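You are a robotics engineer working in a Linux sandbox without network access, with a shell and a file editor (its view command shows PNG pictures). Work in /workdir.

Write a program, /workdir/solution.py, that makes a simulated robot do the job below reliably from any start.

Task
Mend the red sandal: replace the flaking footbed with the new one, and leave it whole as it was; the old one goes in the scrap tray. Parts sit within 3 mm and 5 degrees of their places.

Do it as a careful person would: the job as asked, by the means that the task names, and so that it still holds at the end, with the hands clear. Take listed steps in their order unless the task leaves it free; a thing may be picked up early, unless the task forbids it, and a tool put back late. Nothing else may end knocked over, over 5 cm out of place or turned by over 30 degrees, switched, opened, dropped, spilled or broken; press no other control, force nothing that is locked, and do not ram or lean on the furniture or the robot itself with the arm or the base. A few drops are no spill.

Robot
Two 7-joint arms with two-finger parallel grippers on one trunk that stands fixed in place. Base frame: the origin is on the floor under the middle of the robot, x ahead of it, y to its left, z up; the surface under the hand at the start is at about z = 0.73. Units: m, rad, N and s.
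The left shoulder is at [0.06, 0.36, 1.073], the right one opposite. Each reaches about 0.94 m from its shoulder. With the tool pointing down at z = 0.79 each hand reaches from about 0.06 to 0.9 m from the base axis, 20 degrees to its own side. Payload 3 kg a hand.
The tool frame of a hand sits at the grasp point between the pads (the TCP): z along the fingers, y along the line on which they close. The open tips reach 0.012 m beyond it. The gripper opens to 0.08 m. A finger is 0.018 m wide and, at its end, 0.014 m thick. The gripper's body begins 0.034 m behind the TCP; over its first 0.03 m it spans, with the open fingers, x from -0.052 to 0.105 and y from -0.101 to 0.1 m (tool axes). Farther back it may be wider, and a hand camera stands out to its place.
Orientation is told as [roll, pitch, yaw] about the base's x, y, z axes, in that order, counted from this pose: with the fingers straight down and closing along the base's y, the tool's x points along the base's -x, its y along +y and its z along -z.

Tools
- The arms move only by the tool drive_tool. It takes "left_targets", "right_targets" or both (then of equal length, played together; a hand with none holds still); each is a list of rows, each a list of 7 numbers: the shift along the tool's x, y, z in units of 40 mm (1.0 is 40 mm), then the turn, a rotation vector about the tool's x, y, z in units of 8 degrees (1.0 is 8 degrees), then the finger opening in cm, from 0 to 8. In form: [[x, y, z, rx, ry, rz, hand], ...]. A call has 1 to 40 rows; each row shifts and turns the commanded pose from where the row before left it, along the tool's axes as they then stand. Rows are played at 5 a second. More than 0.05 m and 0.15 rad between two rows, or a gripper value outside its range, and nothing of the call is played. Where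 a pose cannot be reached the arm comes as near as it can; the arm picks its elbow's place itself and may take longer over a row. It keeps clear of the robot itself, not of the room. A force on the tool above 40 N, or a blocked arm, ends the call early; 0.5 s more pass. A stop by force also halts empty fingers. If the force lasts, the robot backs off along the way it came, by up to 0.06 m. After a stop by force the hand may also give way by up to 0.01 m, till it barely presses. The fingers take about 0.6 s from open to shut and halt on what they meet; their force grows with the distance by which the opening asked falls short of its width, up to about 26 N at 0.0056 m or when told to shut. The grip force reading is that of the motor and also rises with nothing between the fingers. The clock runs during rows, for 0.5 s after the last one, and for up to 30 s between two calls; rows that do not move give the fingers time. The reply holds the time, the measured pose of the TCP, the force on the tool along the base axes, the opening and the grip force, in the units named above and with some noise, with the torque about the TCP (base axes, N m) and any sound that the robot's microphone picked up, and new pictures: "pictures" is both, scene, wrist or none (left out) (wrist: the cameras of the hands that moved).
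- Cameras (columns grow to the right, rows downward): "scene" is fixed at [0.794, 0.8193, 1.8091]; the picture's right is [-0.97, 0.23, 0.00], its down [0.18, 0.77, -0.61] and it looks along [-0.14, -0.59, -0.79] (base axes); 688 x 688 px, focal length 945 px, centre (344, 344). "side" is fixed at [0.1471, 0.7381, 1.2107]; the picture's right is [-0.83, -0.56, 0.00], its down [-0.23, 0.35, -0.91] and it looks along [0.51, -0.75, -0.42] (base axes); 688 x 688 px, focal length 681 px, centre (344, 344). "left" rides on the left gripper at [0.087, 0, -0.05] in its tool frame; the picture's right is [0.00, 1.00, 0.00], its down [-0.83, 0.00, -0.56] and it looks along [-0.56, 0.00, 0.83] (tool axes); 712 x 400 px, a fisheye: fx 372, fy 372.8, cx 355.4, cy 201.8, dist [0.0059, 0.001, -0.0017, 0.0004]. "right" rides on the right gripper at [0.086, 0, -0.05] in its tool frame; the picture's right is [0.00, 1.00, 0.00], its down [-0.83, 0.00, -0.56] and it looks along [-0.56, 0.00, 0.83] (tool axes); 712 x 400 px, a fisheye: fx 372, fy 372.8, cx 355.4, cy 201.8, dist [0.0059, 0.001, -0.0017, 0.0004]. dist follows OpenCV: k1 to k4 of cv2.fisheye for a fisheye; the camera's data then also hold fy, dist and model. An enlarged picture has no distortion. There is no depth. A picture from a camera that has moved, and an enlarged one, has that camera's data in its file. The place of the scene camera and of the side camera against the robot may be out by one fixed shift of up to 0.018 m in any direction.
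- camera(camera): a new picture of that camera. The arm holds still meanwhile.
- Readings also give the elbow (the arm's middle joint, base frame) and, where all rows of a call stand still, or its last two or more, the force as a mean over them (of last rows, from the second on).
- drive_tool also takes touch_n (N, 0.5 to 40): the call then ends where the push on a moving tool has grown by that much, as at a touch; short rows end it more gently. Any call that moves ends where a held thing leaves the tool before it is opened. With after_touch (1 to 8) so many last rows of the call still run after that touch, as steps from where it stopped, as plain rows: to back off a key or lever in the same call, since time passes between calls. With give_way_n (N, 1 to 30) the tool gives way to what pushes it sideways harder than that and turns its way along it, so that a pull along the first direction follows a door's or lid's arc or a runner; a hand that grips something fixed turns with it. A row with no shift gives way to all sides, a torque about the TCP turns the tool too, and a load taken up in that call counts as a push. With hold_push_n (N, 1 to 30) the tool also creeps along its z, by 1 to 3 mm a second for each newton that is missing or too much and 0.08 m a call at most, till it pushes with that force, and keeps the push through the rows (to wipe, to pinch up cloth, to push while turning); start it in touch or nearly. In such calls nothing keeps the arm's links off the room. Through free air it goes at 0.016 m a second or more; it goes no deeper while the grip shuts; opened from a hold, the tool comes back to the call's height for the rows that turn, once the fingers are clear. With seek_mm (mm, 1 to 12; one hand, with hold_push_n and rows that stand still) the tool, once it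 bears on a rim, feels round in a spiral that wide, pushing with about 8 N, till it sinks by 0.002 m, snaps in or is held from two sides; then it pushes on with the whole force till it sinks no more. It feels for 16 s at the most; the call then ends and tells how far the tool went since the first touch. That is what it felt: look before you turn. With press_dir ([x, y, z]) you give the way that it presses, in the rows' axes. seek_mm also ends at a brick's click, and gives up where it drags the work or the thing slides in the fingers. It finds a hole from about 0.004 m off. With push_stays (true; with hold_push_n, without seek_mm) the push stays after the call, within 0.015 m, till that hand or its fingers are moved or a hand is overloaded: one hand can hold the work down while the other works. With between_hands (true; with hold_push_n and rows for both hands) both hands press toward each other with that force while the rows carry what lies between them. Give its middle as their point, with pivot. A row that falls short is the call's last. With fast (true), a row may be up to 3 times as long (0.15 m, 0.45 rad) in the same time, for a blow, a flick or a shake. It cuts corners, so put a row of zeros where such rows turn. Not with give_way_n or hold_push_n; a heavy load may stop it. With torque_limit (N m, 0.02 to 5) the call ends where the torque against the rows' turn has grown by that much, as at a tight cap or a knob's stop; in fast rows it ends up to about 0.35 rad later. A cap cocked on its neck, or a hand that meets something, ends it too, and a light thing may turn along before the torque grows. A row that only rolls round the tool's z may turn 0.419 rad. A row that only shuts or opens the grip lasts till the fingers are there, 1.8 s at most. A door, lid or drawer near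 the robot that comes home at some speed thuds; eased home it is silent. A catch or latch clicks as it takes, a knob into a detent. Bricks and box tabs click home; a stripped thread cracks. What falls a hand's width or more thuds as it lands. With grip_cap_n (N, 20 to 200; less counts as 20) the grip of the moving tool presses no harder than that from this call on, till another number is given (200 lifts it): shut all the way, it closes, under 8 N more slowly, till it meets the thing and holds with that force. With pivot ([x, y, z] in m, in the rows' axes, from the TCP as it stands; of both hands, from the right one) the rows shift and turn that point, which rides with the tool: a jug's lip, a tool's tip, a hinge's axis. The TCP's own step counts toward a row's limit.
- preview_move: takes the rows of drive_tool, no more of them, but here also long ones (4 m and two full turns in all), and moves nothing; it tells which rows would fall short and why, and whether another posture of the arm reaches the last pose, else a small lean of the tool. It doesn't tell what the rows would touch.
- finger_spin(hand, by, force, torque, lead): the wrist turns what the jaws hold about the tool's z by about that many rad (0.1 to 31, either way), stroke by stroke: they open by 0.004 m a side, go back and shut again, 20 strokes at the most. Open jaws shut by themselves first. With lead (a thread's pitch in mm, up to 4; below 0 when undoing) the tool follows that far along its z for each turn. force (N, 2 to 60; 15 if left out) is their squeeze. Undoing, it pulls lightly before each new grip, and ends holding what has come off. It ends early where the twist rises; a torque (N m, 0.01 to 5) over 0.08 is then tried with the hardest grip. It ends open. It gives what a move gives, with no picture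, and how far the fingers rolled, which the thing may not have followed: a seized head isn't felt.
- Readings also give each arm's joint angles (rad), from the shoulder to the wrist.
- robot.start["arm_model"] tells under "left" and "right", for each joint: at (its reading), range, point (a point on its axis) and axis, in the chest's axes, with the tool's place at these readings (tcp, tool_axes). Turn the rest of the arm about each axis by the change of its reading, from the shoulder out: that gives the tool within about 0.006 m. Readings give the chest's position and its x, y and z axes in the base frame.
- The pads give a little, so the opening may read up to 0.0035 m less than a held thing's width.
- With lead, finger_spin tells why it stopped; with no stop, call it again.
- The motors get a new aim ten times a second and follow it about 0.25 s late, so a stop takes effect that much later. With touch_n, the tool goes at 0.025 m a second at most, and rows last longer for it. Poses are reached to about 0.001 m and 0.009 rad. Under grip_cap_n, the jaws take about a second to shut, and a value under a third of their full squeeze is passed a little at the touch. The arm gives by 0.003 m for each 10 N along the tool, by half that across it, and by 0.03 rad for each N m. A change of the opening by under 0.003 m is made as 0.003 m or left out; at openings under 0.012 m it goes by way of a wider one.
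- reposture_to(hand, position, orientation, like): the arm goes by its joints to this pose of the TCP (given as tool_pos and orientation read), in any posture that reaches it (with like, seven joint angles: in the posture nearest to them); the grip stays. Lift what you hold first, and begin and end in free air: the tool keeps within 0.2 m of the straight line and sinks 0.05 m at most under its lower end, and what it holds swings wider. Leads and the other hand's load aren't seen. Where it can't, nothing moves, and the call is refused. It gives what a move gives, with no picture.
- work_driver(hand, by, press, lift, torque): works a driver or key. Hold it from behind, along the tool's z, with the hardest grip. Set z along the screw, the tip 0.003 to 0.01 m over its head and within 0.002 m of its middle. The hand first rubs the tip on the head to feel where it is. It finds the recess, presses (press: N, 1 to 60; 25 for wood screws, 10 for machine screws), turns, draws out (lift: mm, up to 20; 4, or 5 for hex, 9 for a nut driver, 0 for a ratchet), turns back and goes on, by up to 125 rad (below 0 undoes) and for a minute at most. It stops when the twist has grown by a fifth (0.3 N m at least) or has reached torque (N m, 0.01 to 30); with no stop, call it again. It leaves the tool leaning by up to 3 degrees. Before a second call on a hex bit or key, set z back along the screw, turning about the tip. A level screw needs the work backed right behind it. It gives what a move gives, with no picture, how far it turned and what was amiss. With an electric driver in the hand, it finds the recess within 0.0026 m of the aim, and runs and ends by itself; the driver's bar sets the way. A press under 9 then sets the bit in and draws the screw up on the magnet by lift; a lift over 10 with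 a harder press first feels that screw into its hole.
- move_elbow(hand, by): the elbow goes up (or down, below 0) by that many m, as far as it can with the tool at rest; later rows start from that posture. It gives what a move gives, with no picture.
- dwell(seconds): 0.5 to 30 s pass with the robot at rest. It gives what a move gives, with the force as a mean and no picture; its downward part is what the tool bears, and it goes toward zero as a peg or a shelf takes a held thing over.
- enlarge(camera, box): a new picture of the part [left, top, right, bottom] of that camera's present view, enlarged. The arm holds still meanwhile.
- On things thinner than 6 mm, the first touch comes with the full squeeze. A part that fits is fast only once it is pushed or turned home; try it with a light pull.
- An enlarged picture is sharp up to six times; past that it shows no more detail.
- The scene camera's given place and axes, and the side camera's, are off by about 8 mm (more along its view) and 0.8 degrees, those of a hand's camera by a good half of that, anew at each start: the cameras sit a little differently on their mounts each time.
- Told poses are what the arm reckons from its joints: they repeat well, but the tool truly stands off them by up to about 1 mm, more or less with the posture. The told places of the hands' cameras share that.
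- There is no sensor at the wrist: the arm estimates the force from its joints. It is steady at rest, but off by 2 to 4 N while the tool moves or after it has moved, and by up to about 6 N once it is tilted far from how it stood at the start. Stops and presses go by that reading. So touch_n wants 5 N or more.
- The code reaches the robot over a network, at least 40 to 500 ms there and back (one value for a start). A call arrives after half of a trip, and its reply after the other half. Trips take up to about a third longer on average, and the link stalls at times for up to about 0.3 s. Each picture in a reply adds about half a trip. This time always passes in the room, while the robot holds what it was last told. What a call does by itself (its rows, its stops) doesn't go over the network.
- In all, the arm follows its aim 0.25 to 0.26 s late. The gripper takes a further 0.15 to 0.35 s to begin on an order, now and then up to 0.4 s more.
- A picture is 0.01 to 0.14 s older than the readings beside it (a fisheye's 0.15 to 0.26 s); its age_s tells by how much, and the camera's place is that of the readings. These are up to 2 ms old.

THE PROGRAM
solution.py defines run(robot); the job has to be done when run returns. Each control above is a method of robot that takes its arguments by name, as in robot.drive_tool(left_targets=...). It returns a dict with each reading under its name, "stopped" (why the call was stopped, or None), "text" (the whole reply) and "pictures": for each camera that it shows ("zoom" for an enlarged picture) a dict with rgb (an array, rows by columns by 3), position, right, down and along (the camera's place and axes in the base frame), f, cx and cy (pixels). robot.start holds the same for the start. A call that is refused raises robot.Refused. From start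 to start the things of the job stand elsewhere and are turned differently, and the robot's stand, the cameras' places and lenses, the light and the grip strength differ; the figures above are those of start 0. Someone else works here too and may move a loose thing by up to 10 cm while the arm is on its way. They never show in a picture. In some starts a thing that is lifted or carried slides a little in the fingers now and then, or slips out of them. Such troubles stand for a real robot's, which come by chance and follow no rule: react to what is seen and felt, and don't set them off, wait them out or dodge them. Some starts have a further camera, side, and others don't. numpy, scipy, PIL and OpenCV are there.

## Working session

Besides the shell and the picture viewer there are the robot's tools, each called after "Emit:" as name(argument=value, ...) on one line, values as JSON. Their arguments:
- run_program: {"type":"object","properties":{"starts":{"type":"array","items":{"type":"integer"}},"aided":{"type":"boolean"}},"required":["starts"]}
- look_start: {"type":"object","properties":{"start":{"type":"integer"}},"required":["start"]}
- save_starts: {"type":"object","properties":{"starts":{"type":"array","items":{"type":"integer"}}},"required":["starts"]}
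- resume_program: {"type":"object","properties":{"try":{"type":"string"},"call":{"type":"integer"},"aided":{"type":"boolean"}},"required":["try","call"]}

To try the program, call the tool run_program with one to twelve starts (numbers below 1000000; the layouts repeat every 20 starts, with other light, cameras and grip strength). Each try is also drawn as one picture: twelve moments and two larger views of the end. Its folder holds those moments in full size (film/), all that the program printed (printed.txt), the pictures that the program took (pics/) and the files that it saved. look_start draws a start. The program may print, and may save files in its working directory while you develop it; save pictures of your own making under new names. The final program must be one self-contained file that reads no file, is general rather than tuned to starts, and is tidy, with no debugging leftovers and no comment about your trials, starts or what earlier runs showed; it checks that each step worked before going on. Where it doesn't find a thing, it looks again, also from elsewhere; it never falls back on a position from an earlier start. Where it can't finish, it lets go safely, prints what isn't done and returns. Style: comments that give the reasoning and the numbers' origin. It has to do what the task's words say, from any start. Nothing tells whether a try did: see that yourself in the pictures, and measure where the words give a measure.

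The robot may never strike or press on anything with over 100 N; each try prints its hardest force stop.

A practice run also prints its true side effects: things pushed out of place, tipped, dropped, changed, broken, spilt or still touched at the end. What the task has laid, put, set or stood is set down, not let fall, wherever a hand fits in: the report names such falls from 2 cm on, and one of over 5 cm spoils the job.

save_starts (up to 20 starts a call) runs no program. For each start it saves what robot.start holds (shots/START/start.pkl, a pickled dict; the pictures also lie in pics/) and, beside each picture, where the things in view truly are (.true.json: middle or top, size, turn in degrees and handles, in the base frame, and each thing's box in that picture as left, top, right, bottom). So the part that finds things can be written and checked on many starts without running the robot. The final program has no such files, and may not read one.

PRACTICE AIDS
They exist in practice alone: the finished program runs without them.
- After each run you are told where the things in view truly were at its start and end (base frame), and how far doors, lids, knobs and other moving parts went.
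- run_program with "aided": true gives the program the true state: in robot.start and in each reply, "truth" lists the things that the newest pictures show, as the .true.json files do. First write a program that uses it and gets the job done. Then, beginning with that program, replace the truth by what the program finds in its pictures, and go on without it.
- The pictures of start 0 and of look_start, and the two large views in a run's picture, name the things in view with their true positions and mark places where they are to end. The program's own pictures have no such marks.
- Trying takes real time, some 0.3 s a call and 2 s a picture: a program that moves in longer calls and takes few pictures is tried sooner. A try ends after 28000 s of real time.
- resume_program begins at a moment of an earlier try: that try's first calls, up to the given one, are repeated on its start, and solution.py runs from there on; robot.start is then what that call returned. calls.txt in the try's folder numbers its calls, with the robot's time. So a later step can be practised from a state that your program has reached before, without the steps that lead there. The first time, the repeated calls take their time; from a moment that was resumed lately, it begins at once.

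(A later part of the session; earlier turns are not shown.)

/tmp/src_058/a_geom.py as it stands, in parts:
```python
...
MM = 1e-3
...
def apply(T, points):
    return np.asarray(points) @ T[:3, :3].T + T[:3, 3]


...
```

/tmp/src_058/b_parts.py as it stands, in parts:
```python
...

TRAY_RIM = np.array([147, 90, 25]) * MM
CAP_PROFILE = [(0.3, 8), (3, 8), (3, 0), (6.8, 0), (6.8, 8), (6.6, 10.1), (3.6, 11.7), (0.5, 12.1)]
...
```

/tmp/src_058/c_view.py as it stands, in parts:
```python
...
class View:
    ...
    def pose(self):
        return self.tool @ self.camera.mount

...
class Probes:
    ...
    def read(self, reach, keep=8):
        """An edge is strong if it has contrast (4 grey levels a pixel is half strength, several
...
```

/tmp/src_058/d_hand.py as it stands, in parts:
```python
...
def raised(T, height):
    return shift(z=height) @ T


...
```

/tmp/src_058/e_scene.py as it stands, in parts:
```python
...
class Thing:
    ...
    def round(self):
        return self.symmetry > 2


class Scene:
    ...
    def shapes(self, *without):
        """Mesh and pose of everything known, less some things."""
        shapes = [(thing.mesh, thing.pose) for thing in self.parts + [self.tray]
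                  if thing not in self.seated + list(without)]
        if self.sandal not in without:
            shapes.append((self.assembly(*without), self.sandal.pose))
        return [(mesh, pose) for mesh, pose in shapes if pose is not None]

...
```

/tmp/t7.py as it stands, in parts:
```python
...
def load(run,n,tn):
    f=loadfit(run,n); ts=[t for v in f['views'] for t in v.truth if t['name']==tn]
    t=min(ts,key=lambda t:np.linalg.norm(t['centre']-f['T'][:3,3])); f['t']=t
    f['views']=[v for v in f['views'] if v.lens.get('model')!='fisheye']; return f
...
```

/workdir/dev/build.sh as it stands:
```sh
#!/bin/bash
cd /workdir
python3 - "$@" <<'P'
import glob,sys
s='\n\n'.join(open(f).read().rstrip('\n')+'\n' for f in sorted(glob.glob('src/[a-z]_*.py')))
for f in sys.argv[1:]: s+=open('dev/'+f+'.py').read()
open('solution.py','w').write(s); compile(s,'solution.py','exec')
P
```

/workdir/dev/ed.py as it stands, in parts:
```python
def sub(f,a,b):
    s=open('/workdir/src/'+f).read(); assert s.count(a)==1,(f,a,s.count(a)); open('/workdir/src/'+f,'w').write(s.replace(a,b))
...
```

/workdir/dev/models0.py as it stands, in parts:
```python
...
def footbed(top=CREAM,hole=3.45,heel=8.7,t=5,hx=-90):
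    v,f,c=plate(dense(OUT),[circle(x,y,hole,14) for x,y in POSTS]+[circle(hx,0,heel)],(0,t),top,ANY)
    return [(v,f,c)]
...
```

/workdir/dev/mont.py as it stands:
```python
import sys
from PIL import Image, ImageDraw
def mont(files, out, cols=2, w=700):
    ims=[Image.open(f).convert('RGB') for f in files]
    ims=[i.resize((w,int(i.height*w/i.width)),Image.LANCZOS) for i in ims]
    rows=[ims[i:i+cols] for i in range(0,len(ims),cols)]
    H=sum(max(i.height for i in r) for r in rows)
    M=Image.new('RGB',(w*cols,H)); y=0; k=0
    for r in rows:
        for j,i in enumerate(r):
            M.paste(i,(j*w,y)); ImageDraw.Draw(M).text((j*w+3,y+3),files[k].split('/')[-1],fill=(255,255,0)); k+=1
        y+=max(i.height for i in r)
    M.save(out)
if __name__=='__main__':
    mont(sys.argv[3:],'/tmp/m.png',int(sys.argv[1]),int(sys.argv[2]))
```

View /tmp/m.png

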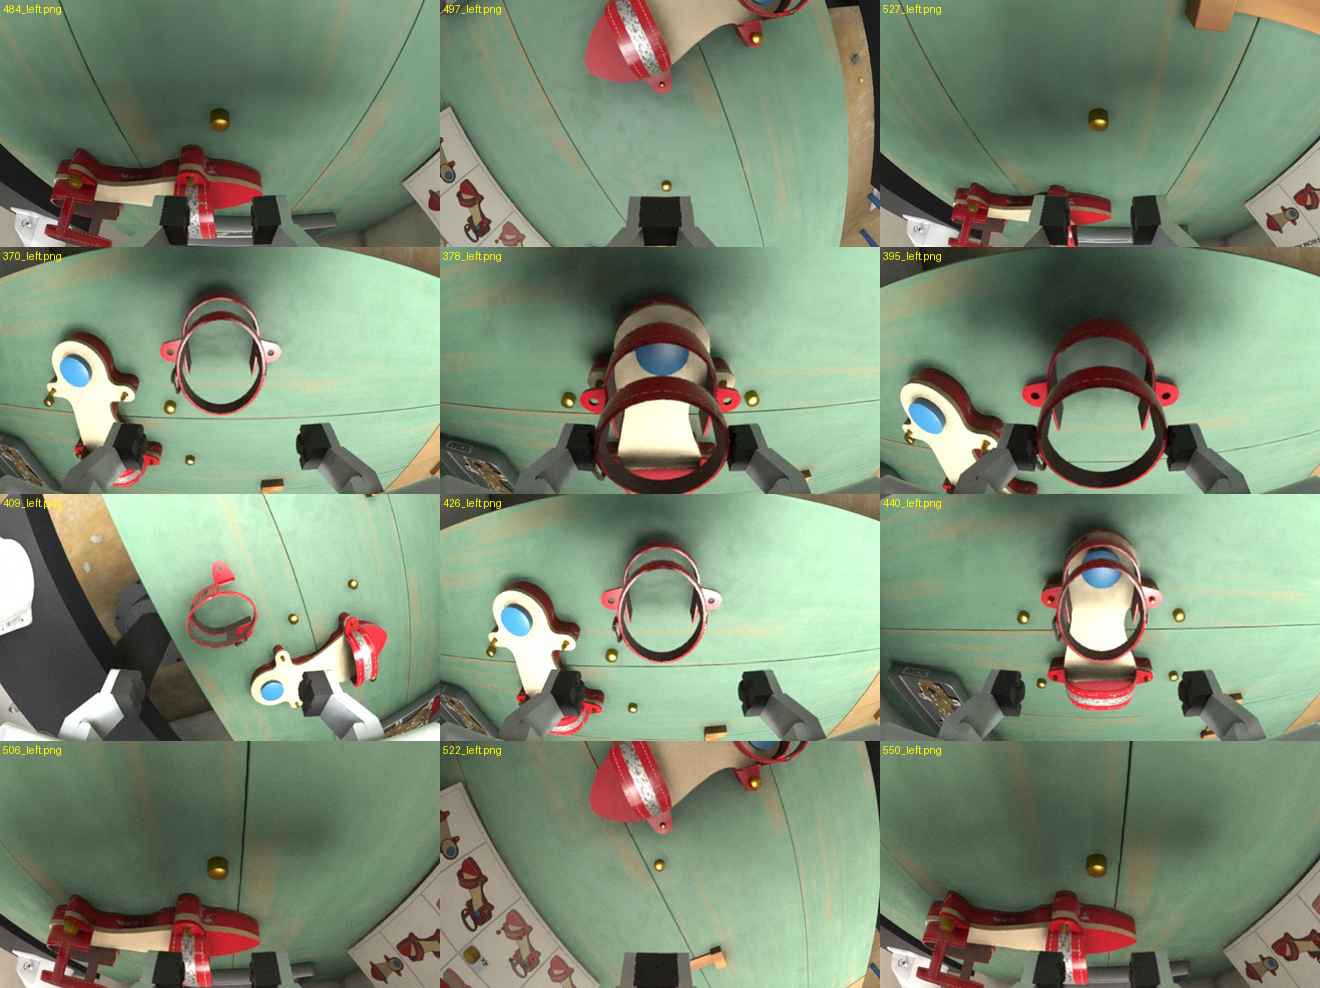

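```bash
cd /workdir; cat > /tmp/plan4 <<'E'
{14:[('set_aside','left front','drop',0.2,1),('set_aside','right front','drop',0.2,1),('put_on','pad','drop',0.6,1)],
19:[('set_aside','left front','drop',0.1,1),('set_aside','right rear','drop',0.15,1),('put_on','toe','drop',0.85,1)],
4:[('set_aside','right front','drop',0.1,1),('put_on','new','drop',0.6,1),('put_on','left front','drop',0.9,1)],
7:[('set_aside','toe','drop',0.1,1),('set_aside','pad','drop',0.2,1),('put_on','right rear','drop',0.9,1)],
10:[('set_aside','ankle','drop',0.2,1),('put_on','toe','drop',0.6,1)],
}
E
python3 dev/mkfault.py /tmp/plan4; dev/build.sh spy fault
```

```text
(no output)
```

Emit:
run_program(starts=[14,19,4,7,10], aided=true)

```text
start 14: the program ran to its end; ended at 1306 s after 768 calls; force stops 0; side effects: none; picture: runs/059_start14/film.png
truly, at the start (base frame, m): red sandal sole middle [0.728, 0.056, 0.747], turned -141.0 degrees; new footbed middle [0.722, 0.29, 0.748], turned 0.0 degrees; heel pad middle [0.798, 0.113, 0.757], turned -141.0 degrees; toe strap middle [0.685, 0.022, 0.775], turned -141.0 degrees; ankle strap middle [0.788, 0.105, 0.786], turned -141.0 degrees; brass cap middle [0.649, 0.067, 0.763], turned -141.0 degrees; brass cap middle [0.721, -0.023, 0.763], turned -141.0 degrees; brass cap middle [0.744, 0.132, 0.763], turned -141.0 degrees; brass cap middle [0.805, 0.056, 0.763], turned -141.0 degrees; flaking footbed middle [0.728, 0.056, 0.751], turned -141.0 degrees; scrap tray top [0.668, -0.255, 0.734], turned -71.0 degrees; scrap tray middle [0.668, -0.255, 0.745], turned -71.0 degrees
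truly, at the end (base frame, m): red sandal sole middle [0.727, 0.059, 0.747], turned -140.0 degrees; new footbed middle [0.727, 0.059, 0.751], turned -140.0 degrees; heel pad middle [0.795, 0.118, 0.757], turned -151.0 degrees; toe strap middle [0.685, 0.024, 0.775], turned -141.0 degrees; ankle strap middle [0.786, 0.11, 0.786], turned -140.0 degrees; brass cap middle [0.647, 0.068, 0.763], turned -153.0 degrees; brass cap middle [0.722, -0.021, 0.763], turned 24.0 degrees; brass cap middle [0.741, 0.135, 0.763], turned -140.0 degrees; brass cap middle [0.804, 0.06, 0.763], turned -139.0 degrees; flaking footbed middle [0.665, -0.255, 0.736], turned 19.0 degrees; scrap tray top [0.668, -0.255, 0.734], turned -71.0 degrees; scrap tray middle [0.668, -0.255, 0.745], turned -71.0 degrees
Setback: induced slip.
Setback: induced slip.
Setback: induced slip.
Done.

start 19: the program ran to its end; ended at 1471 s after 772 calls; force stops 0; side effects: none; picture: runs/059_start19/film.png
truly, at the start (base frame, m): red sandal sole middle [0.451, 0.081, 0.747], turned -110.0 degrees; new footbed middle [0.622, 0.34, 0.748], turned 0.0 degrees; heel pad middle [0.482, 0.165, 0.757], turned -110.0 degrees; toe strap middle [0.432, 0.029, 0.775], turned -110.0 degrees; ankle strap middle [0.478, 0.154, 0.786], turned -110.0 degrees; brass cap middle [0.378, 0.049, 0.763], turned -110.0 degrees; brass cap middle [0.487, 0.009, 0.763], turned -110.0 degrees; brass cap middle [0.426, 0.154, 0.763], turned -110.0 degrees; brass cap middle [0.518, 0.12, 0.763], turned -110.0 degrees; flaking footbed middle [0.451, 0.081, 0.751], turned -110.0 degrees; scrap tray top [0.617, -0.256, 0.734], turned -92.0 degrees; scrap tray middle [0.617, -0.256, 0.745], turned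 -92.0 degrees; leaflet middle [0.862, 0.083, 0.863], turned -88.0 degrees
truly, at the end (base frame, m): red sandal sole middle [0.45, 0.082, 0.747], turned -109.0 degrees; new footbed middle [0.45, 0.082, 0.751], turned -109.0 degrees; heel pad middle [0.479, 0.167, 0.757], turned -113.0 degrees; toe strap middle [0.432, 0.03, 0.775], turned -110.0 degrees; ankle strap middle [0.475, 0.156, 0.786], turned -109.0 degrees; brass cap middle [0.377, 0.049, 0.763], turned -108.0 degrees; brass cap middle [0.487, 0.011, 0.763], turned 145.0 degrees; brass cap middle [0.424, 0.154, 0.763], turned -111.0 degrees; brass cap middle [0.516, 0.122, 0.763], turned -109.0 degrees; flaking footbed middle [0.617, -0.255, 0.736], turned -2.0 degrees; scrap tray top [0.617, -0.256, 0.734], turned -92.0 degrees; scrap tray middle [0.617, -0.256, 0.745], turned -92.0 degrees; leaflet middle [0.862, 0.083, 0.863], turned -88.0 degrees
Setback: induced slip.
Setback: induced slip.
Setback: induced slip.
Done.

start 4: the program ran to its end; ended at 776 s after 468 calls; force stops 0; side effects: none; picture: runs/059_start4/film.png
truly, at the start (base frame, m): red sandal sole middle [0.548, -0.086, 0.747], turned -63.0 degrees; new footbed middle [0.622, 0.24, 0.748], turned 0.0 degrees; heel pad middle [0.507, -0.006, 0.757], turned -63.0 degrees; toe strap middle [0.573, -0.135, 0.775], turned -63.0 degrees; ankle strap middle [0.513, -0.016, 0.786], turned -63.0 degrees; brass cap middle [0.521, -0.161, 0.763], turned -63.0 degrees; brass cap middle [0.625, -0.108, 0.763], turned -63.0 degrees; brass cap middle [0.477, -0.054, 0.763], turned -63.0 degrees; brass cap middle [0.564, -0.01, 0.763], turned -63.0 degrees; flaking footbed middle [0.548, -0.086, 0.751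], turned -63.0 degrees; scrap tray top [0.673, -0.357, 0.734], turned -87.0 degrees; leaflet middle [0.87, 0.044, 0.863], turned -89.0 degrees; scrap tray middle [0.673, -0.357, 0.745], turned -87.0 degrees
truly, at the end (base frame, m): red sandal sole middle [0.499, 0.0, 0.747], turned 0.0 degrees; new footbed middle [0.547, 0.158, 0.732], turned 0.0 degrees; heel pad middle [0.384, -0.089, 0.737], turned -1.0 degrees; toe strap middle [0.37, 0.15, 0.751], turned 0.0 degrees; ankle strap middle [0.296, 0.002, 0.762], turned 0.0 degrees; brass cap middle [0.4, -0.197, 0.736], turned -162.0 degrees; brass cap middle [0.58, 0.105, 0.736], turned 0.0 degrees; brass cap middle [0.476, -0.091, 0.736], turned 0.0 degrees; brass cap middle [0.475, 0.09, 0.736], turned 0.0 degrees; flaking footbed middle [0.67, -0.357, 0.736], turned 2.0 degrees; scrap tray top [0.673, -0.357, 0.734], turned -87.0 degrees; scrap tray middle [0.673, -0.357, 0.745], turned -87.0 degrees
Setback: induced slip.
Setback: induced slip.
Setback: no grip on the new footbed serves.
Setback: no grip on the new footbed serves.
Setback: no grip on the new footbed serves.
Setback: no grip on the new footbed serves.
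Setback: no grip on the new footbed serves.
Not done: put on the new footbed, put on the heel pad, put on the toe strap, put on the ankle strap, put on the right rear cap, put on the left rear cap, put on the right front cap, put on the left front cap, put back the sandal

start 7: the program ran to its end; ended at 890 s after 424 calls; force stops 1, the hardest at 40 N; side effects: none; picture: runs/059_start7/film.png
truly, at the start (base frame, m): red sandal sole middle [0.545, -0.096, 0.747], turned -127.0 degrees; new footbed middle [0.622, 0.19, 0.748], turned 0.0 degrees; heel pad middle [0.599, -0.024, 0.757], turned -127.0 degrees; toe strap middle [0.511, -0.14, 0.775], turned -127.0 degrees; ankle strap middle [0.592, -0.034, 0.786], turned -127.0 degrees; brass cap middle [0.465, -0.105, 0.763], turned -127.0 degrees; brass cap middle [0.558, -0.175, 0.763], turned -127.0 degrees; brass cap middle [0.542, -0.019, 0.763], turned -127.0 degrees; brass cap middle [0.62, -0.078, 0.763], turned -127.0 degrees; flaking footbed middle [0.545, -0.096, 0.751], turned -127.0 degrees; scrap tray top [0.564, -0.371, 0.734], turned -86.0 degrees; scrap tray middle [0.564, -0.371, 0.745], turned -86.0 degrees
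truly, at the end (base frame, m): red sandal sole middle [0.499, 0.001, 0.747], turned -1.0 degrees; new footbed middle [0.622, 0.19, 0.748], turned 0.0 degrees; heel pad middle [0.409, 0.004, 0.757], turned -5.0 degrees; toe strap middle [0.509, 0.026, 0.764], turned 23.0 degrees; ankle strap middle [0.31, 0.045, 0.762], turned -2.0 degrees; brass cap middle [0.594, -0.09, 0.736], turned -1.0 degrees; brass cap middle [0.52, 0.106, 0.736], turned -1.0 degrees; brass cap middle [0.399, -0.089, 0.736], turned -1.0 degrees; brass cap middle [0.445, 0.105, 0.736], turned -2.0 degrees; flaking footbed middle [0.498, 0.001, 0.751], turned -2.0 degrees; scrap tray top [0.564, -0.371, 0.734], turned -86.0 degrees; scrap tray middle [0.564, -0.371, 0.745], turned -86.0 degrees
Setback: induced slip.
Setback: the toe strap is not to be found.
Setback: the toe strap is not to be found.
Setback: the toe strap is not to be found.
Setback: the toe strap is not to be found.
Setback: the toe strap is not to be found.
Not done: take off the toe strap, take off the heel pad, throw out the old footbed, put on the new footbed, put on the heel pad, put on the toe strap, put on the ankle strap, put on the right rear cap, put on the left rear cap, put on the right front cap, put on the left front cap, put back the sandal

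start 10: the program ran to its end; ended at 973 s after 569 calls; force stops 0; side effects: none; picture: runs/059_start10/film.png
truly, at the start (base frame, m): red sandal sole middle [0.505, 0.047, 0.747], turned -112.0 degrees; new footbed middle [0.622, 0.34, 0.748], turned 0.0 degrees; heel pad middle [0.539, 0.13, 0.757], turned -112.0 degrees; toe strap middle [0.485, -0.004, 0.775], turned -112.0 degrees; ankle strap middle [0.534, 0.119, 0.786], turned -112.0 degrees; brass cap middle [0.431, 0.018, 0.763], turned -112.0 degrees; brass cap middle [0.539, -0.026, 0.763], turned -112.0 degrees; brass cap middle [0.482, 0.121, 0.763], turned -112.0 degrees; brass cap middle [0.573, 0.084, 0.763], turned -112.0 degrees; flaking footbed middle [0.505, 0.047, 0.751], turned -112.0 degrees; scrap tray top [0.618, -0.223, 0.734], turned -95.0 degrees; scrap tray middle [0.618, -0.223, 0.745], turned -95.0 degrees; leaflet middle [0.878, 0.132, 0.863], turned -90.0 degrees
truly, at the end (base frame, m): red sandal sole middle [0.503, 0.048, 0.747], turned -110.0 degrees; new footbed middle [0.503, 0.048, 0.751], turned -109.0 degrees; heel pad middle [0.532, 0.133, 0.757], turned -112.0 degrees; toe strap middle [0.484, -0.004, 0.775], turned -110.0 degrees; ankle strap middle [0.528, 0.121, 0.786], turned -109.0 degrees; brass cap middle [0.43, 0.016, 0.763], turned -110.0 degrees; brass cap middle [0.539, -0.023, 0.763], turned -109.0 degrees; brass cap middle [0.477, 0.121, 0.763], turned -110.0 degrees; brass cap middle [0.569, 0.088, 0.763], turned -110.0 degrees; flaking footbed middle [0.617, -0.221, 0.736], turned -6.0 degrees; scrap tray top [0.618, -0.223, 0.734], turned -95.0 degrees; scrap tray middle [0.618, -0.223, 0.745], turned -95.0 degrees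; leaflet middle [0.878, 0.132, 0.863], turned -90.0 degrees
Setback: induced slip.
Setback: induced slip.
Done.
```

```bash
cd /workdir; grep -E "FAULT|   now" runs/059_start7/spy.txt | cut -c1-160; grep -E "DETECT" runs/059_start7/spy.txt | tail -22 | head -8 | cut -c1-150; grep -E "FAULT|   now|FOUND" runs/059_start4/spy.txt | tail -4 | cut -c1-160; cd runs; ls 059_start7/pics/*_left.png | tail -4; ls 059_start4/pics/*_left.png | tail -4
```

```text
[227 355s] FAULT ('set_aside', 'toe', 'drop', 0.1, 1) [0.537 0.016 0.774]
[230 357s]    now [([0.509, 0.026, 0.764], 23.0, 65)]
[12 13s]   DETECT the scrap tray sup 0.61 [ 0.565 -0.371  0.732] err [ 0.5 -0.   1.7] yaw 4/-86 tilt 0/0
[12 13s]   DETECT the new footbed sup 0.64 [0.624 0.19  0.748] err [1.9 0.5 2. ] yaw 0/0 tilt 0/0
[242 372s]   DETECT the toe strap sup 0.21 [ 0.55  -0.023  0.73 ] err [ 40.8 -48.7 -13.6] yaw -81/23 tilt 0/65
[242 372s]   DETECT the toe strap sup 0.20 [ 0.552 -0.004  0.741] err [ 34.2 -30.4  -4.5] yaw 2/23 tilt 25/65
[254 402s]   DETECT the toe strap sup 0.20 [0.511 0.022 0.75 ] err [ 1.9 -3.6  6. ] yaw 2/23 tilt 0/65
[270 444s]   DETECT the toe strap sup 0.21 [ 0.536 -0.01   0.735] err [ 27.5 -36.4  -8.5] yaw -108/23 tilt 0/65
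[283 466s]   DETECT the toe strap sup 0.21 [ 0.55  -0.022  0.734] err [ 40.5 -47.7  -9.9] yaw -82/23 tilt 0/65
[283 466s]   DETECT the toe strap sup 0.21 [ 0.548 -0.002  0.743] err [ 30.6 -28.7  -2.2] yaw 6/23 tilt 25/65
[409 645s]   FOUND the new footbed [0.546 0.157 0.73 ] err [-0.5 -0.6  0.7] yaw 0/0 tilt 0/0
[427 683s]   FOUND the new footbed [0.547 0.157 0.73 ] err [-0.4 -0.6  0.7] yaw 0/0 tilt 0/0
[446 724s]   FOUND the new footbed [0.547 0.157 0.73 ] err [-0.5 -0.7  0.7] yaw 0/0 tilt 0/0
[464 765s]   FOUND the new footbed [0.546 0.157 0.73 ] err [-0.6 -0.6  0.6] yaw 0/0 tilt 0/0
059_start7/pics/458_left.png
059_start7/pics/461_left.png
059_start7/pics/464_left.png
059_start7/pics/468_left.png
059_start4/pics/503_left.png
059_start4/pics/506_left.png
059_start4/pics/509_left.png
059_start4/pics/512_left.png
```

```bash
cd /workdir/runs; python3 ../dev/mont.py 2 620 059_start7/pics/{458,461}_left.png 059_start4/pics/{506,509}_left.png
```

```text
(no output)
```

View /tmp/m.png

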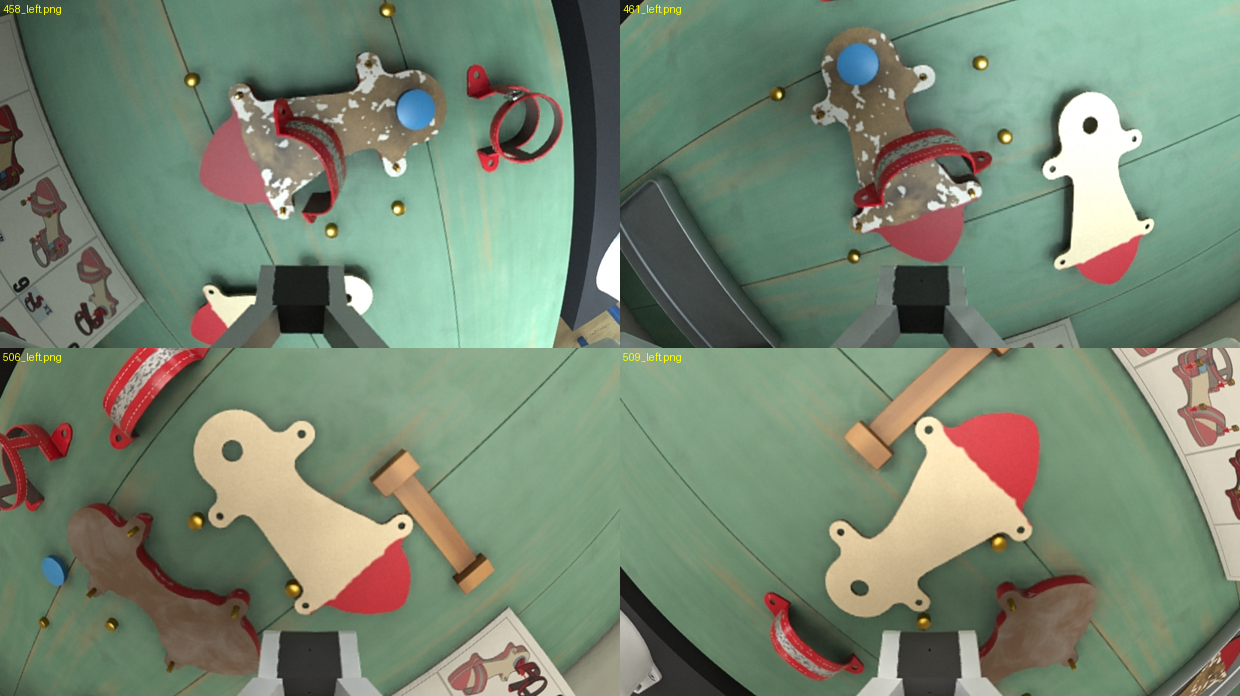

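```bash
cd /workdir; python3 - <<'E'
import glob,re,collections
n=0
for f in sorted(glob.glob('runs/0*_start*/spy.txt')):
    L=open(f).read().split('\n'); cur=''; shut=0; n+=any('end real' in l for l in L)
    for i,l in enumerate(L):
        k=re.search(r"\] (set_aside|put_on|slide|scrap|regrip|unload) \[(?:'\w+', )?'?(.*?)'?\]",l)
        if k: cur=k.group(1)+' '+k.group(2)
        m=re.match(r'\[(\d+) (\d+)s\]',l)
        if '  shut' in l: shut=(int(m.group(1)),int(m.group(2)))
        if 'stopped in row' in l and 'force on the tool passed' not in l and 'touch' not in l:
            print(f[5:-8],cur[:28],'calls',int(m.group(1))-shut[0],'s',int(m.group(2))-shut[1],re.search(r'stopped in row (\d+).*?: (.{18})',l).groups(), [x.split('gaps')[1][13:] .replace('array','').replace(' ','')[:50] for x in L[i:i+4] if 'gaps' in x][:1])
print(n)
E
grep -h Setback runs/0{2[6-9],3[0-3],58}_start*/printed.txt | grep -v induced | sed 's/left \|right \|front \|rear //g' | cut -c10-75 | sort | uniq -c | sort -rn | head -14
```

```text
011_start0 set_aside the left front cap calls 13 s 21 ('7', 'the force on the t') []
013_start0 put_on the ankle strap calls 8 s 11 ('9', 'the force on the t') []
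014_start22 set_aside the ankle strap calls 4 s 6 ('8', 'the force on the t') []
014_start23 set_aside the ankle strap calls 4 s 6 ('8', 'the force on the t') []
014_start24 set_aside the toe strap calls 4 s 6 ('7', 'the force on the t') []
     14 the hand fell short.
     10 the cap cannot be stood up.
      8 the fingers missed the cap.
      6 no grip on the sandal serves.
      5 the hand was stopped (stopped in row 2 (hand): the force on the to
      4 there is nowhere to put the cap.
      3 the hand finds no clear way.
      3 the fingers missed the toe strap.
      3 the cap is not where it was.
      3 the cap did not come up.
      2 the fingers missed the heel pad.
      2 the ankle strap is not where it was.
      2 something is in the way at the ankle strap.
      2 no grip on the heel pad serves.Traceback (most recent call last):
  File "<stdin>", line 11, in <module>
TypeError: 'int' object is not subscriptable
```

```bash
cd /workdir; python3 - <<'E'
import glob,re,collections
n=0
for f in sorted(glob.glob('runs/0*_start*/spy.txt')):
    L=open(f).read().split('\n'); cur=''; shut=(0,0); n+=any('end real' in l for l in L)
    for i,l in enumerate(L):
        k=re.search(r"\] (set_aside|put_on|slide|scrap|regrip|unload) \[(?:'\w+', )?'?(.*?)'?\]",l)
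        if k: cur=k.group(1)+' '+k.group(2)
        m=re.match(r'\[(\d+) (\d+)s\]',l)
        if '  shut' in l: shut=(int(m.group(1)),int(m.group(2)))
        if 'stopped in row' in l and 'force on the t' not in l and 'touch' not in l:
            print(f[5:-8],cur[:28],'calls',int(m.group(1))-shut[0],'s',int(m.group(2))-shut[1],re.search(r'stopped in row (\d+).*?: (.{18})',l).groups())
print(n)
E
```

```text
014_start28  calls 13 s 16 ('13', 'the arm was blocke')
014_start28  calls 13 s 36 ('13', 'the arm was blocke')
024_start6 unload left calls 2 s 0 ('5', 'the held thing lef')
025_start3 put_on the heel pad calls 27 s 40 ('2', 'the arm was blocke')
025_start9 scrap the old footbed calls 2 s 3 ('5', 'the held thing lef')
025_start9 scrap the old footbed calls 2 s 5 ('5', 'the held thing lef')
025_start9 scrap the old footbed calls 2 s 2 ('8', 'the held thing lef')
025_start9 scrap the old footbed calls 2 s 5 ('8', 'the held thing lef')
028_start12 regrip the heel pad calls 30 s 30 ('2', 'the arm was blocke')
028_start2 set_aside the right rear cap calls 19 s 29 ('15', 'the held thing lef')
028_start2 set_aside the right rear cap calls 19 s 33 ('15', 'the held thing lef')
028_start2 put_on the new footbed calls 2 s 3 ('8', 'the held thing lef')
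028_start2 put_on the new footbed calls 2 s 6 ('8', 'the held thing lef')
031_start3 put_on the right rear cap calls 2 s 3 ('7', 'the held thing lef')
031_start3 put_on the right rear cap calls 2 s 6 ('7', 'the held thing lef')
92
```

```bash
cd /workdir; python3 - <<'E'
import json,numpy as np,cv2
for n,off,pts in (('506',(0,348),[(372,477),(405,450),(419,466),(386,494),(454,580),(484,554),(494,567),(465,592)]),('509',(620,348),[(845,438),(862,420),(893,451),(877,468)])):
    c=json.load(open(f'runs/059_start4/pics/{n}_left.json'))
    p=(np.array(pts,float)-off)*712/620
    K=np.array([[c['f'],0,c['cx']],[0,c.get('fy',c['f']),c['cy']],[0,0,1]])
    u=cv2.fisheye.undistortPoints(p[None],K,np.array(c['dist']))[0]
    d=u[:,:1]*c['right']+u[:,1:]*c['down']+c['along']; o=np.array(c['position'])
    print(np.round((o+d*((0.746-o[2])/d[:,2:]))[:,:2]*1e3-[622,240]).tolist())
E
grep -n "stand" src/*.py | cut -c1-170
```

```text
[[-75.0, -16.0], [-74.0, 18.0], [-56.0, 19.0], [-57.0, -17.0], [55.0, -19.0], [55.0, 19.0], [76.0, 20.0], [76.0, -18.0]]
[[-72.0, 18.0], [-53.0, 18.0], [-53.0, -17.0], [-71.0, -17.0]]
src/a_geom.py:78:    """x, y and yaw of something that stands on the table."""
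src/c_view.py:45:    picture's own place stands off it by a millimetre or two; its axes are told more finely."""
src/c_view.py:176:    camera's frame. spread is how far each parameter may be from zero (one standard deviation).
src/d_hand.py:171:        """How far the elbow stands out beyond the shoulder, towards where a wall may be."""
src/e_scene.py:44:        # Sole and stand are cut away under a footbed's waist, so the fingers can reach below it
src/e_scene.py:55:        # A cap's first grip leans outwards, since the straps stand 10 to 15 mm from it.
src/e_scene.py:68:        # The new footbed's first pose. The stand under it stays there and is no wider.
src/e_scene.py:69:        self.stand = None
src/e_scene.py:137:        stand = [] if self.stand is None else [(self.new.mesh, raised(self.stand, -5 * MM))]
src/e_scene.py:138:        return np.vstack([self.fixtures] + [apply(pose, mesh.cloud) for mesh, pose in self.shapes(without) + stand])
src/f_job.py:183:        self.home, scene.stand = sandal.pose, scene.new.pose
src/f_job.py:398:        """Take a part off the sandal and stand it on the table."""
src/f_job.py:536:        """Put a carried part down: a footbed on its stand or in the tray, others on the table,
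src/f_job.py:540:        berths = [scene.stand] if part is scene.new else self.tray_places(part) if part is scene.old else []
src/f_job.py:551:        table. Then look at it closely. A part may lie on the table, the stand or the sole."""
src/f_job.py:626:        the thing stands upright where a hand can get at it and pull it off."""
```

```bash
cd /workdir; cat > /tmp/e.py <<'E'
exec(open('dev/ed.py').read())
sub('e_scene.py', """        # The new footbed's first pose. The stand under it stays there and is no wider.""", """        # The new footbed's first pose, where its stand stays.""")
sub('e_scene.py', """        stand = [] if self.stand is None else [(self.new.mesh, raised(self.stand, -5 * MM))]
        return np.vstack([self.fixtures] + [apply(pose, mesh.cloud) for mesh, pose in self.shapes(without) + stand])""",
"""        stand = [] if self.stand is None else [apply(self.stand, STAND)]
        return np.vstack([self.fixtures] + stand + [apply(pose, mesh.cloud) for mesh, pose in self.shapes(without)])""")
sub('b_parts.py', """TRAY_RIM = np.array""", """# Points that fill the wooden stand, 150 by 38 by 16, under the middle of the new footbed.
STAND = np.mgrid[-78:79:4, -22:23:4, -16:1:8].reshape(3, -1).T * MM
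TRAY_RIM = np.array""")
E
python3 /tmp/e.py; cat > /tmp/plan4 <<'E'
{4:[('put_on','new','drop',0.6,1)],
5:[('put_on','new','drop',0.3,1)],
8:[('scrap','old','drop',0.3,1),('put_on','new','drop',0.9,1)],
}
E
python3 dev/mkfault.py /tmp/plan4; dev/build.sh; python3 dev/mock.py 3 2>&1 | tail -2 | cut -c1-60;  dev/build.sh spy fault
```

```text
Done.
3 249 drives 32s tray y -0.25 [(np.float64(-0.37), [0.57, -0
```

Emit:
run_program(starts=[4,5,8], aided=true)

```text
start 4: the program ran to its end; ended at 781 s after 535 calls; force stops 0; side effects: none; picture: runs/060_start4/film.png
truly, at the start (base frame, m): red sandal sole middle [0.548, -0.086, 0.747], turned -63.0 degrees; new footbed middle [0.622, 0.24, 0.748], turned 0.0 degrees; heel pad middle [0.507, -0.006, 0.757], turned -63.0 degrees; toe strap middle [0.573, -0.135, 0.775], turned -63.0 degrees; ankle strap middle [0.513, -0.016, 0.786], turned -63.0 degrees; brass cap middle [0.521, -0.161, 0.763], turned -63.0 degrees; brass cap middle [0.625, -0.108, 0.763], turned -63.0 degrees; brass cap middle [0.477, -0.054, 0.763], turned -63.0 degrees; brass cap middle [0.564, -0.01, 0.763], turned -63.0 degrees; flaking footbed middle [0.548, -0.086, 0.751], turned -63.0 degrees; scrap tray top [0.673, -0.357, 0.734], turned -87.0 degrees; leaflet middle [0.87, 0.044, 0.863], turned -89.0 degrees; scrap tray middle [0.673, -0.357, 0.745], turned -87.0 degrees
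truly, at the end (base frame, m): red sandal sole middle [0.546, -0.086, 0.747], turned -62.0 degrees; new footbed middle [0.547, -0.086, 0.751], turned -62.0 degrees; heel pad middle [0.504, -0.007, 0.757], turned -61.0 degrees; toe strap middle [0.571, -0.134, 0.775], turned -62.0 degrees; ankle strap middle [0.51, -0.017, 0.786], turned -63.0 degrees; brass cap middle [0.521, -0.162, 0.763], turned -61.0 degrees; brass cap middle [0.623, -0.108, 0.763], turned -63.0 degrees; brass cap middle [0.475, -0.056, 0.763], turned -62.0 degrees; brass cap middle [0.562, -0.01, 0.763], turned -62.0 degrees; flaking footbed middle [0.671, -0.357, 0.736], turned 3.0 degrees; scrap tray top [0.673, -0.357, 0.734], turned -87.0 degrees; scrap tray middle [0.673, -0.357, 0.745], turned -87.0 degrees
Setback: induced slip.
Done.

start 5: the program ran to its end; ended at 736 s after 516 calls; force stops 0; side effects: none; picture: runs/060_start5/film.png
truly, at the start (base frame, m): red sandal sole middle [0.688, -0.039, 0.747], turned -55.0 degrees; new footbed middle [0.822, 0.29, 0.748], turned 0.0 degrees; heel pad middle [0.636, 0.035, 0.757], turned -55.0 degrees; toe strap middle [0.719, -0.084, 0.775], turned -55.0 degrees; ankle strap middle [0.643, 0.025, 0.786], turned -55.0 degrees; brass cap middle [0.671, -0.117, 0.763], turned -55.0 degrees; brass cap middle [0.767, -0.051, 0.763], turned -55.0 degrees; brass cap middle [0.613, -0.017, 0.763], turned -55.0 degrees; brass cap middle [0.694, 0.039, 0.763], turned -55.0 degrees; flaking footbed middle [0.688, -0.039, 0.751], turned -55.0 degrees; scrap tray top [0.813, -0.316, 0.734], turned -97.0 degrees; scrap tray middle [0.813, -0.316, 0.745], turned -97.0 degrees
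truly, at the end (base frame, m): red sandal sole middle [0.687, -0.041, 0.747], turned -54.0 degrees; new footbed middle [0.687, -0.04, 0.751], turned -54.0 degrees; heel pad middle [0.633, 0.032, 0.757], turned -55.0 degrees; toe strap middle [0.72, -0.085, 0.775], turned -55.0 degrees; ankle strap middle [0.641, 0.022, 0.786], turned -53.0 degrees; brass cap middle [0.672, -0.119, 0.763], turned -53.0 degrees; brass cap middle [0.766, -0.051, 0.763], turned -55.0 degrees; brass cap middle [0.612, -0.021, 0.763], turned -54.0 degrees; brass cap middle [0.691, 0.037, 0.763], turned -54.0 degrees; flaking footbed middle [0.812, -0.316, 0.736], turned -7.0 degrees; scrap tray top [0.813, -0.316, 0.734], turned -97.0 degrees; scrap tray middle [0.813, -0.316, 0.745], turned -97.0 degrees
Setback: induced slip.
Done.

start 8: the program ran to its end; ended at 901 s after 519 calls; force stops 2, the hardest at 40 N; side effects: none; picture: runs/060_start8/film.png
truly, at the start (base frame, m): red sandal sole middle [0.443, 0.11, 0.747], turned -47.0 degrees; new footbed middle [0.622, 0.34, 0.748], turned 0.0 degrees; heel pad middle [0.381, 0.175, 0.757], turned -47.0 degrees; toe strap middle [0.481, 0.07, 0.775], turned -47.0 degrees; ankle strap middle [0.39, 0.167, 0.786], turned -47.0 degrees; brass cap middle [0.439, 0.03, 0.763], turned -47.0 degrees; brass cap middle [0.523, 0.11, 0.763], turned -47.0 degrees; brass cap middle [0.366, 0.12, 0.763], turned -47.0 degrees; brass cap middle [0.438, 0.187, 0.763], turned -47.0 degrees; flaking footbed middle [0.443, 0.11, 0.751], turned -47.0 degrees; scrap tray top [0.535, -0.226, 0.734], turned -73.0 degrees; scrap tray middle [0.535, -0.226, 0.745], turned -73.0 degrees
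truly, at the end (base frame, m): red sandal sole middle [0.5, 0.011, 0.747], turned -1.0 degrees; new footbed middle [0.51, 0.147, 0.739], turned -1.0 degrees; heel pad middle [0.4, -0.09, 0.737], turned -4.0 degrees; toe strap middle [0.355, 0.135, 0.751], turned -1.0 degrees; ankle strap middle [0.309, -0.029, 0.762], turned -1.0 degrees; brass cap middle [0.657, -0.046, 0.736], turned 88.0 degrees; brass cap middle [0.595, 0.106, 0.736], turned -1.0 degrees; brass cap middle [0.476, -0.075, 0.736], turned 89.0 degrees; brass cap middle [0.475, 0.106, 0.736], turned -2.0 degrees; flaking footbed middle [0.536, -0.226, 0.736], turned 17.0 degrees; scrap tray top [0.535, -0.226, 0.734], turned -73.0 degrees; scrap tray middle [0.535, -0.226, 0.745], turned -73.0 degrees; leaflet middle [0.889, 0.199, 0.863], turned -93.0 degrees
Setback: the left front cap holds fast.
Setback: induced slip.
Setback: induced slip.
Setback: no grip on the new footbed serves.
Setback: no grip on the sandal serves.
Setback: no grip on the sandal serves.
Setback: no grip on the sandal serves.
Setback: no grip on the sandal serves.
Not done: put on the new footbed, put on the heel pad, put on the toe strap, put on the ankle strap, put on the right rear cap, put on the left rear cap, put on the right front cap, put on the left front cap, put back the sandal
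```

```bash
cd /workdir; grep -E "  pop_off |passed its|pry \[|'heard|slide \[|press (left|right)" runs/060_start8/spy.txt | head -22 | sed 's/pop_off //; s/heard: //g' | cut -c1-140; grep -E "FAULT|   now|FOUND" runs/060_start8/spy.txt | tail -6 | cut -c1-130; grep -c "passed its" runs/059_start*/spy.txt runs/060_start*/spy.txt | tr '\n' ' '
```

```text
[38 70s] slide ['the sandal'] real 82
[70 132s]   press right F 11.2 [0.5545 0.0044 0.8097]
[81 146s]   left front  h0 13 0.0:-0/13 0.0:3/13 0.4:5/15 0.8:5/16 1.3:6/16 2.3:11/17 2.3:11/17 3.1:12/18 3.7:13/19 3.7:13/19 1.8:8/16
[83 146s]     ['stopped in row 1 (right hand): the force on the tool passed its limit at 40 N (the readings are from after the stop); the co
[134 232s] pry ['the left front cap'] real 358
[143 256s]   press left F 6.6 [0.5559 0.0501 0.7765]
[144 256s]     ['pop, pop']
[165 290s]   press right F 11.6 [0.5551 0.0032 0.8099]
[176 303s]   left front  h0 12 0.0:0/12 1.1:0/12 1.0:0/12 2.2:1/12 2.1:1/12 3.5:1/12 4.8:2/11 4.6:2/11 5.8:2/11 5.8:2/11 10.5:2/11
[211 353s]   press left F 14.5 [0.5546 0.0158 0.8102]
[222 366s]   right front  h0 14 0.9:0/14 0.8:0/14 1.9:0/14 2.8:0/14 3.0:0/14 4.2:0/14 4.2:0/14 5.3:1/14 5.2:1/14 6.5:1/14 10.1:1/14
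[253 416s]   press right F 12.2 [0.5558 0.0194 0.8099]
[256 419s]     ['pop']
[257 422s]   left rear pop h0 13 0.5:2/14 0.5:2/13 1.9:2/13 9.7:4/12
[287 468s]   press left F 11.9 [0.5551 0.0025 0.8102]
[290 470s]     ['pop', 'stopped in row 2 (left hand): the force on the tool passed its limit at 40 N (the readings are from after the stop);
[291 474s]   right rear pop h0 13 0.0:0/13 0.8:2/13 1.3:-4/2S 8.6:-0/1
[458 768s] slide ['the sandal'] real 1113
[477 808s] slide ['the sandal'] real 1154
[496 849s] slide ['the sandal'] real 1195
[514 890s] slide ['the sandal'] real 1235
[419 694s]    now [([0.51, 0.147, 0.739], -1.0, 4)]
[439 728s]   FOUND the new footbed [0.511 0.147 0.734] err [ 0.9 -0.4 -2.8] yaw -1/-1 tilt 2/4
[458 768s]   FOUND the new footbed [0.511 0.147 0.734] err [ 1.  -0.4 -2.9] yaw -1/-1 tilt 2/4
[477 808s]   FOUND the new footbed [0.511 0.147 0.734] err [ 0.9 -0.4 -2.9] yaw -1/-1 tilt 2/4
[496 849s]   FOUND the new footbed [0.511 0.147 0.734] err [ 0.9 -0.4 -3. ] yaw -1/-1 tilt 2/4
[514 890s]   FOUND the new footbed [0.511 0.147 0.734] err [ 0.9 -0.3 -3. ] yaw -1/-1 tilt 2/4
runs/059_start10/spy.txt:0 runs/059_start14/spy.txt:0 runs/059_start19/spy.txt:0 runs/059_start4/spy.txt:0 runs/059_start7/spy.txt:1 runs/060_start4/spy.txt:0 runs/060_start5/spy.txt:0 runs/060_start8/spy.txt:2 
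```

```bash
cd /workdir && dev/build.sh && wc solution.py && diff /tmp/fallback_058.py solution.py; grep -n "def pry" -A25 solution.py
```

```text
 1838 12293 95238 solution.py
353a354,355
> # Points that fill the wooden stand, 150 by 38 by 16, under the middle of the new footbed.
> STAND = np.mgrid[-78:79:4, -22:23:4, -16:1:8].reshape(3, -1).T * MM
1045c1047
<         # The new footbed's first pose. The stand under it stays there and is no wider.
---
>         # The new footbed's first pose, where its stand stays.
1114,1115c1116,1117
<         stand = [] if self.stand is None else [(self.new.mesh, raised(self.stand, -5 * MM))]
<         return np.vstack([self.fixtures] + [apply(pose, mesh.cloud) for mesh, pose in self.shapes(without) + stand])
---
>         stand = [] if self.stand is None else [apply(self.stand, STAND)]
>         return np.vstack([self.fixtures] + stand + [apply(pose, mesh.cloud) for mesh, pose in self.shapes(without)])
1408:    def pry(self, cap):
1409-        """Lever a front cap loose with its strap: one that has clicked anew holds with more than the
1410-        15 N at which it slides in the fingers. Held low by one leg, and tipped by 8 degrees over
1411-        the rear edge of its tabs, the strap lifts the caps by the 2.5 mm of their click."""
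1412-        toe, side = self.scene.toe, np.sign(cap.seat[1, 3])
1413-        leg = grips((0, 38 * side, 20), (-90 * side,), (25, 18), (9,))
1414-        hand, grip, _ = self.choose(toe, [toe.pose], leg, [self.left if side > 0 else self.right])
1415-        self.take_hold(hand, toe, grip)
1416-        hand.press(3, 3 * MM)
1417-        edge = toe.pose @ shift(-15 * MM)
1418-        hand.follow([edge @ turn(y=-(8 - abs(k)) * DEG) @ inv(edge) @ hand.pose for k in range(-7, 9)])
1419-        self.track(toe, self.let_go(hand))
1420-
1421-    def pick(self, part, targets, grips=None, avoid=NOTHING):
1422-        """Grip a part and draw it straight up, 2 mm past the posts' tips; returns the hand and
1423-        the target that it can bring the part to. A cap holds on with about 5 N, more than the
1424-        sandal weighs, so the other hand holds the sandal down meanwhile."""
1425-        scene, fast, hands = self.scene, self.scene.is_fast(part), None
1426-        if fast:
1427-            part.pose = scene.sandal.pose @ part.seat
1428-            grips, hands = part.grips[:1], [self.left if part.seat[1, 3] > 0 else self.right]
1429-        hand, grip, target = self.choose(part, targets, grips or part.grips, hands, avoid)
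1430-        self.take_hold(hand, part, grip)
1431-        holder, low = self.other(hand), hand.pose
1432-        if fast:
1433-            self.hold_down(holder, part)
```

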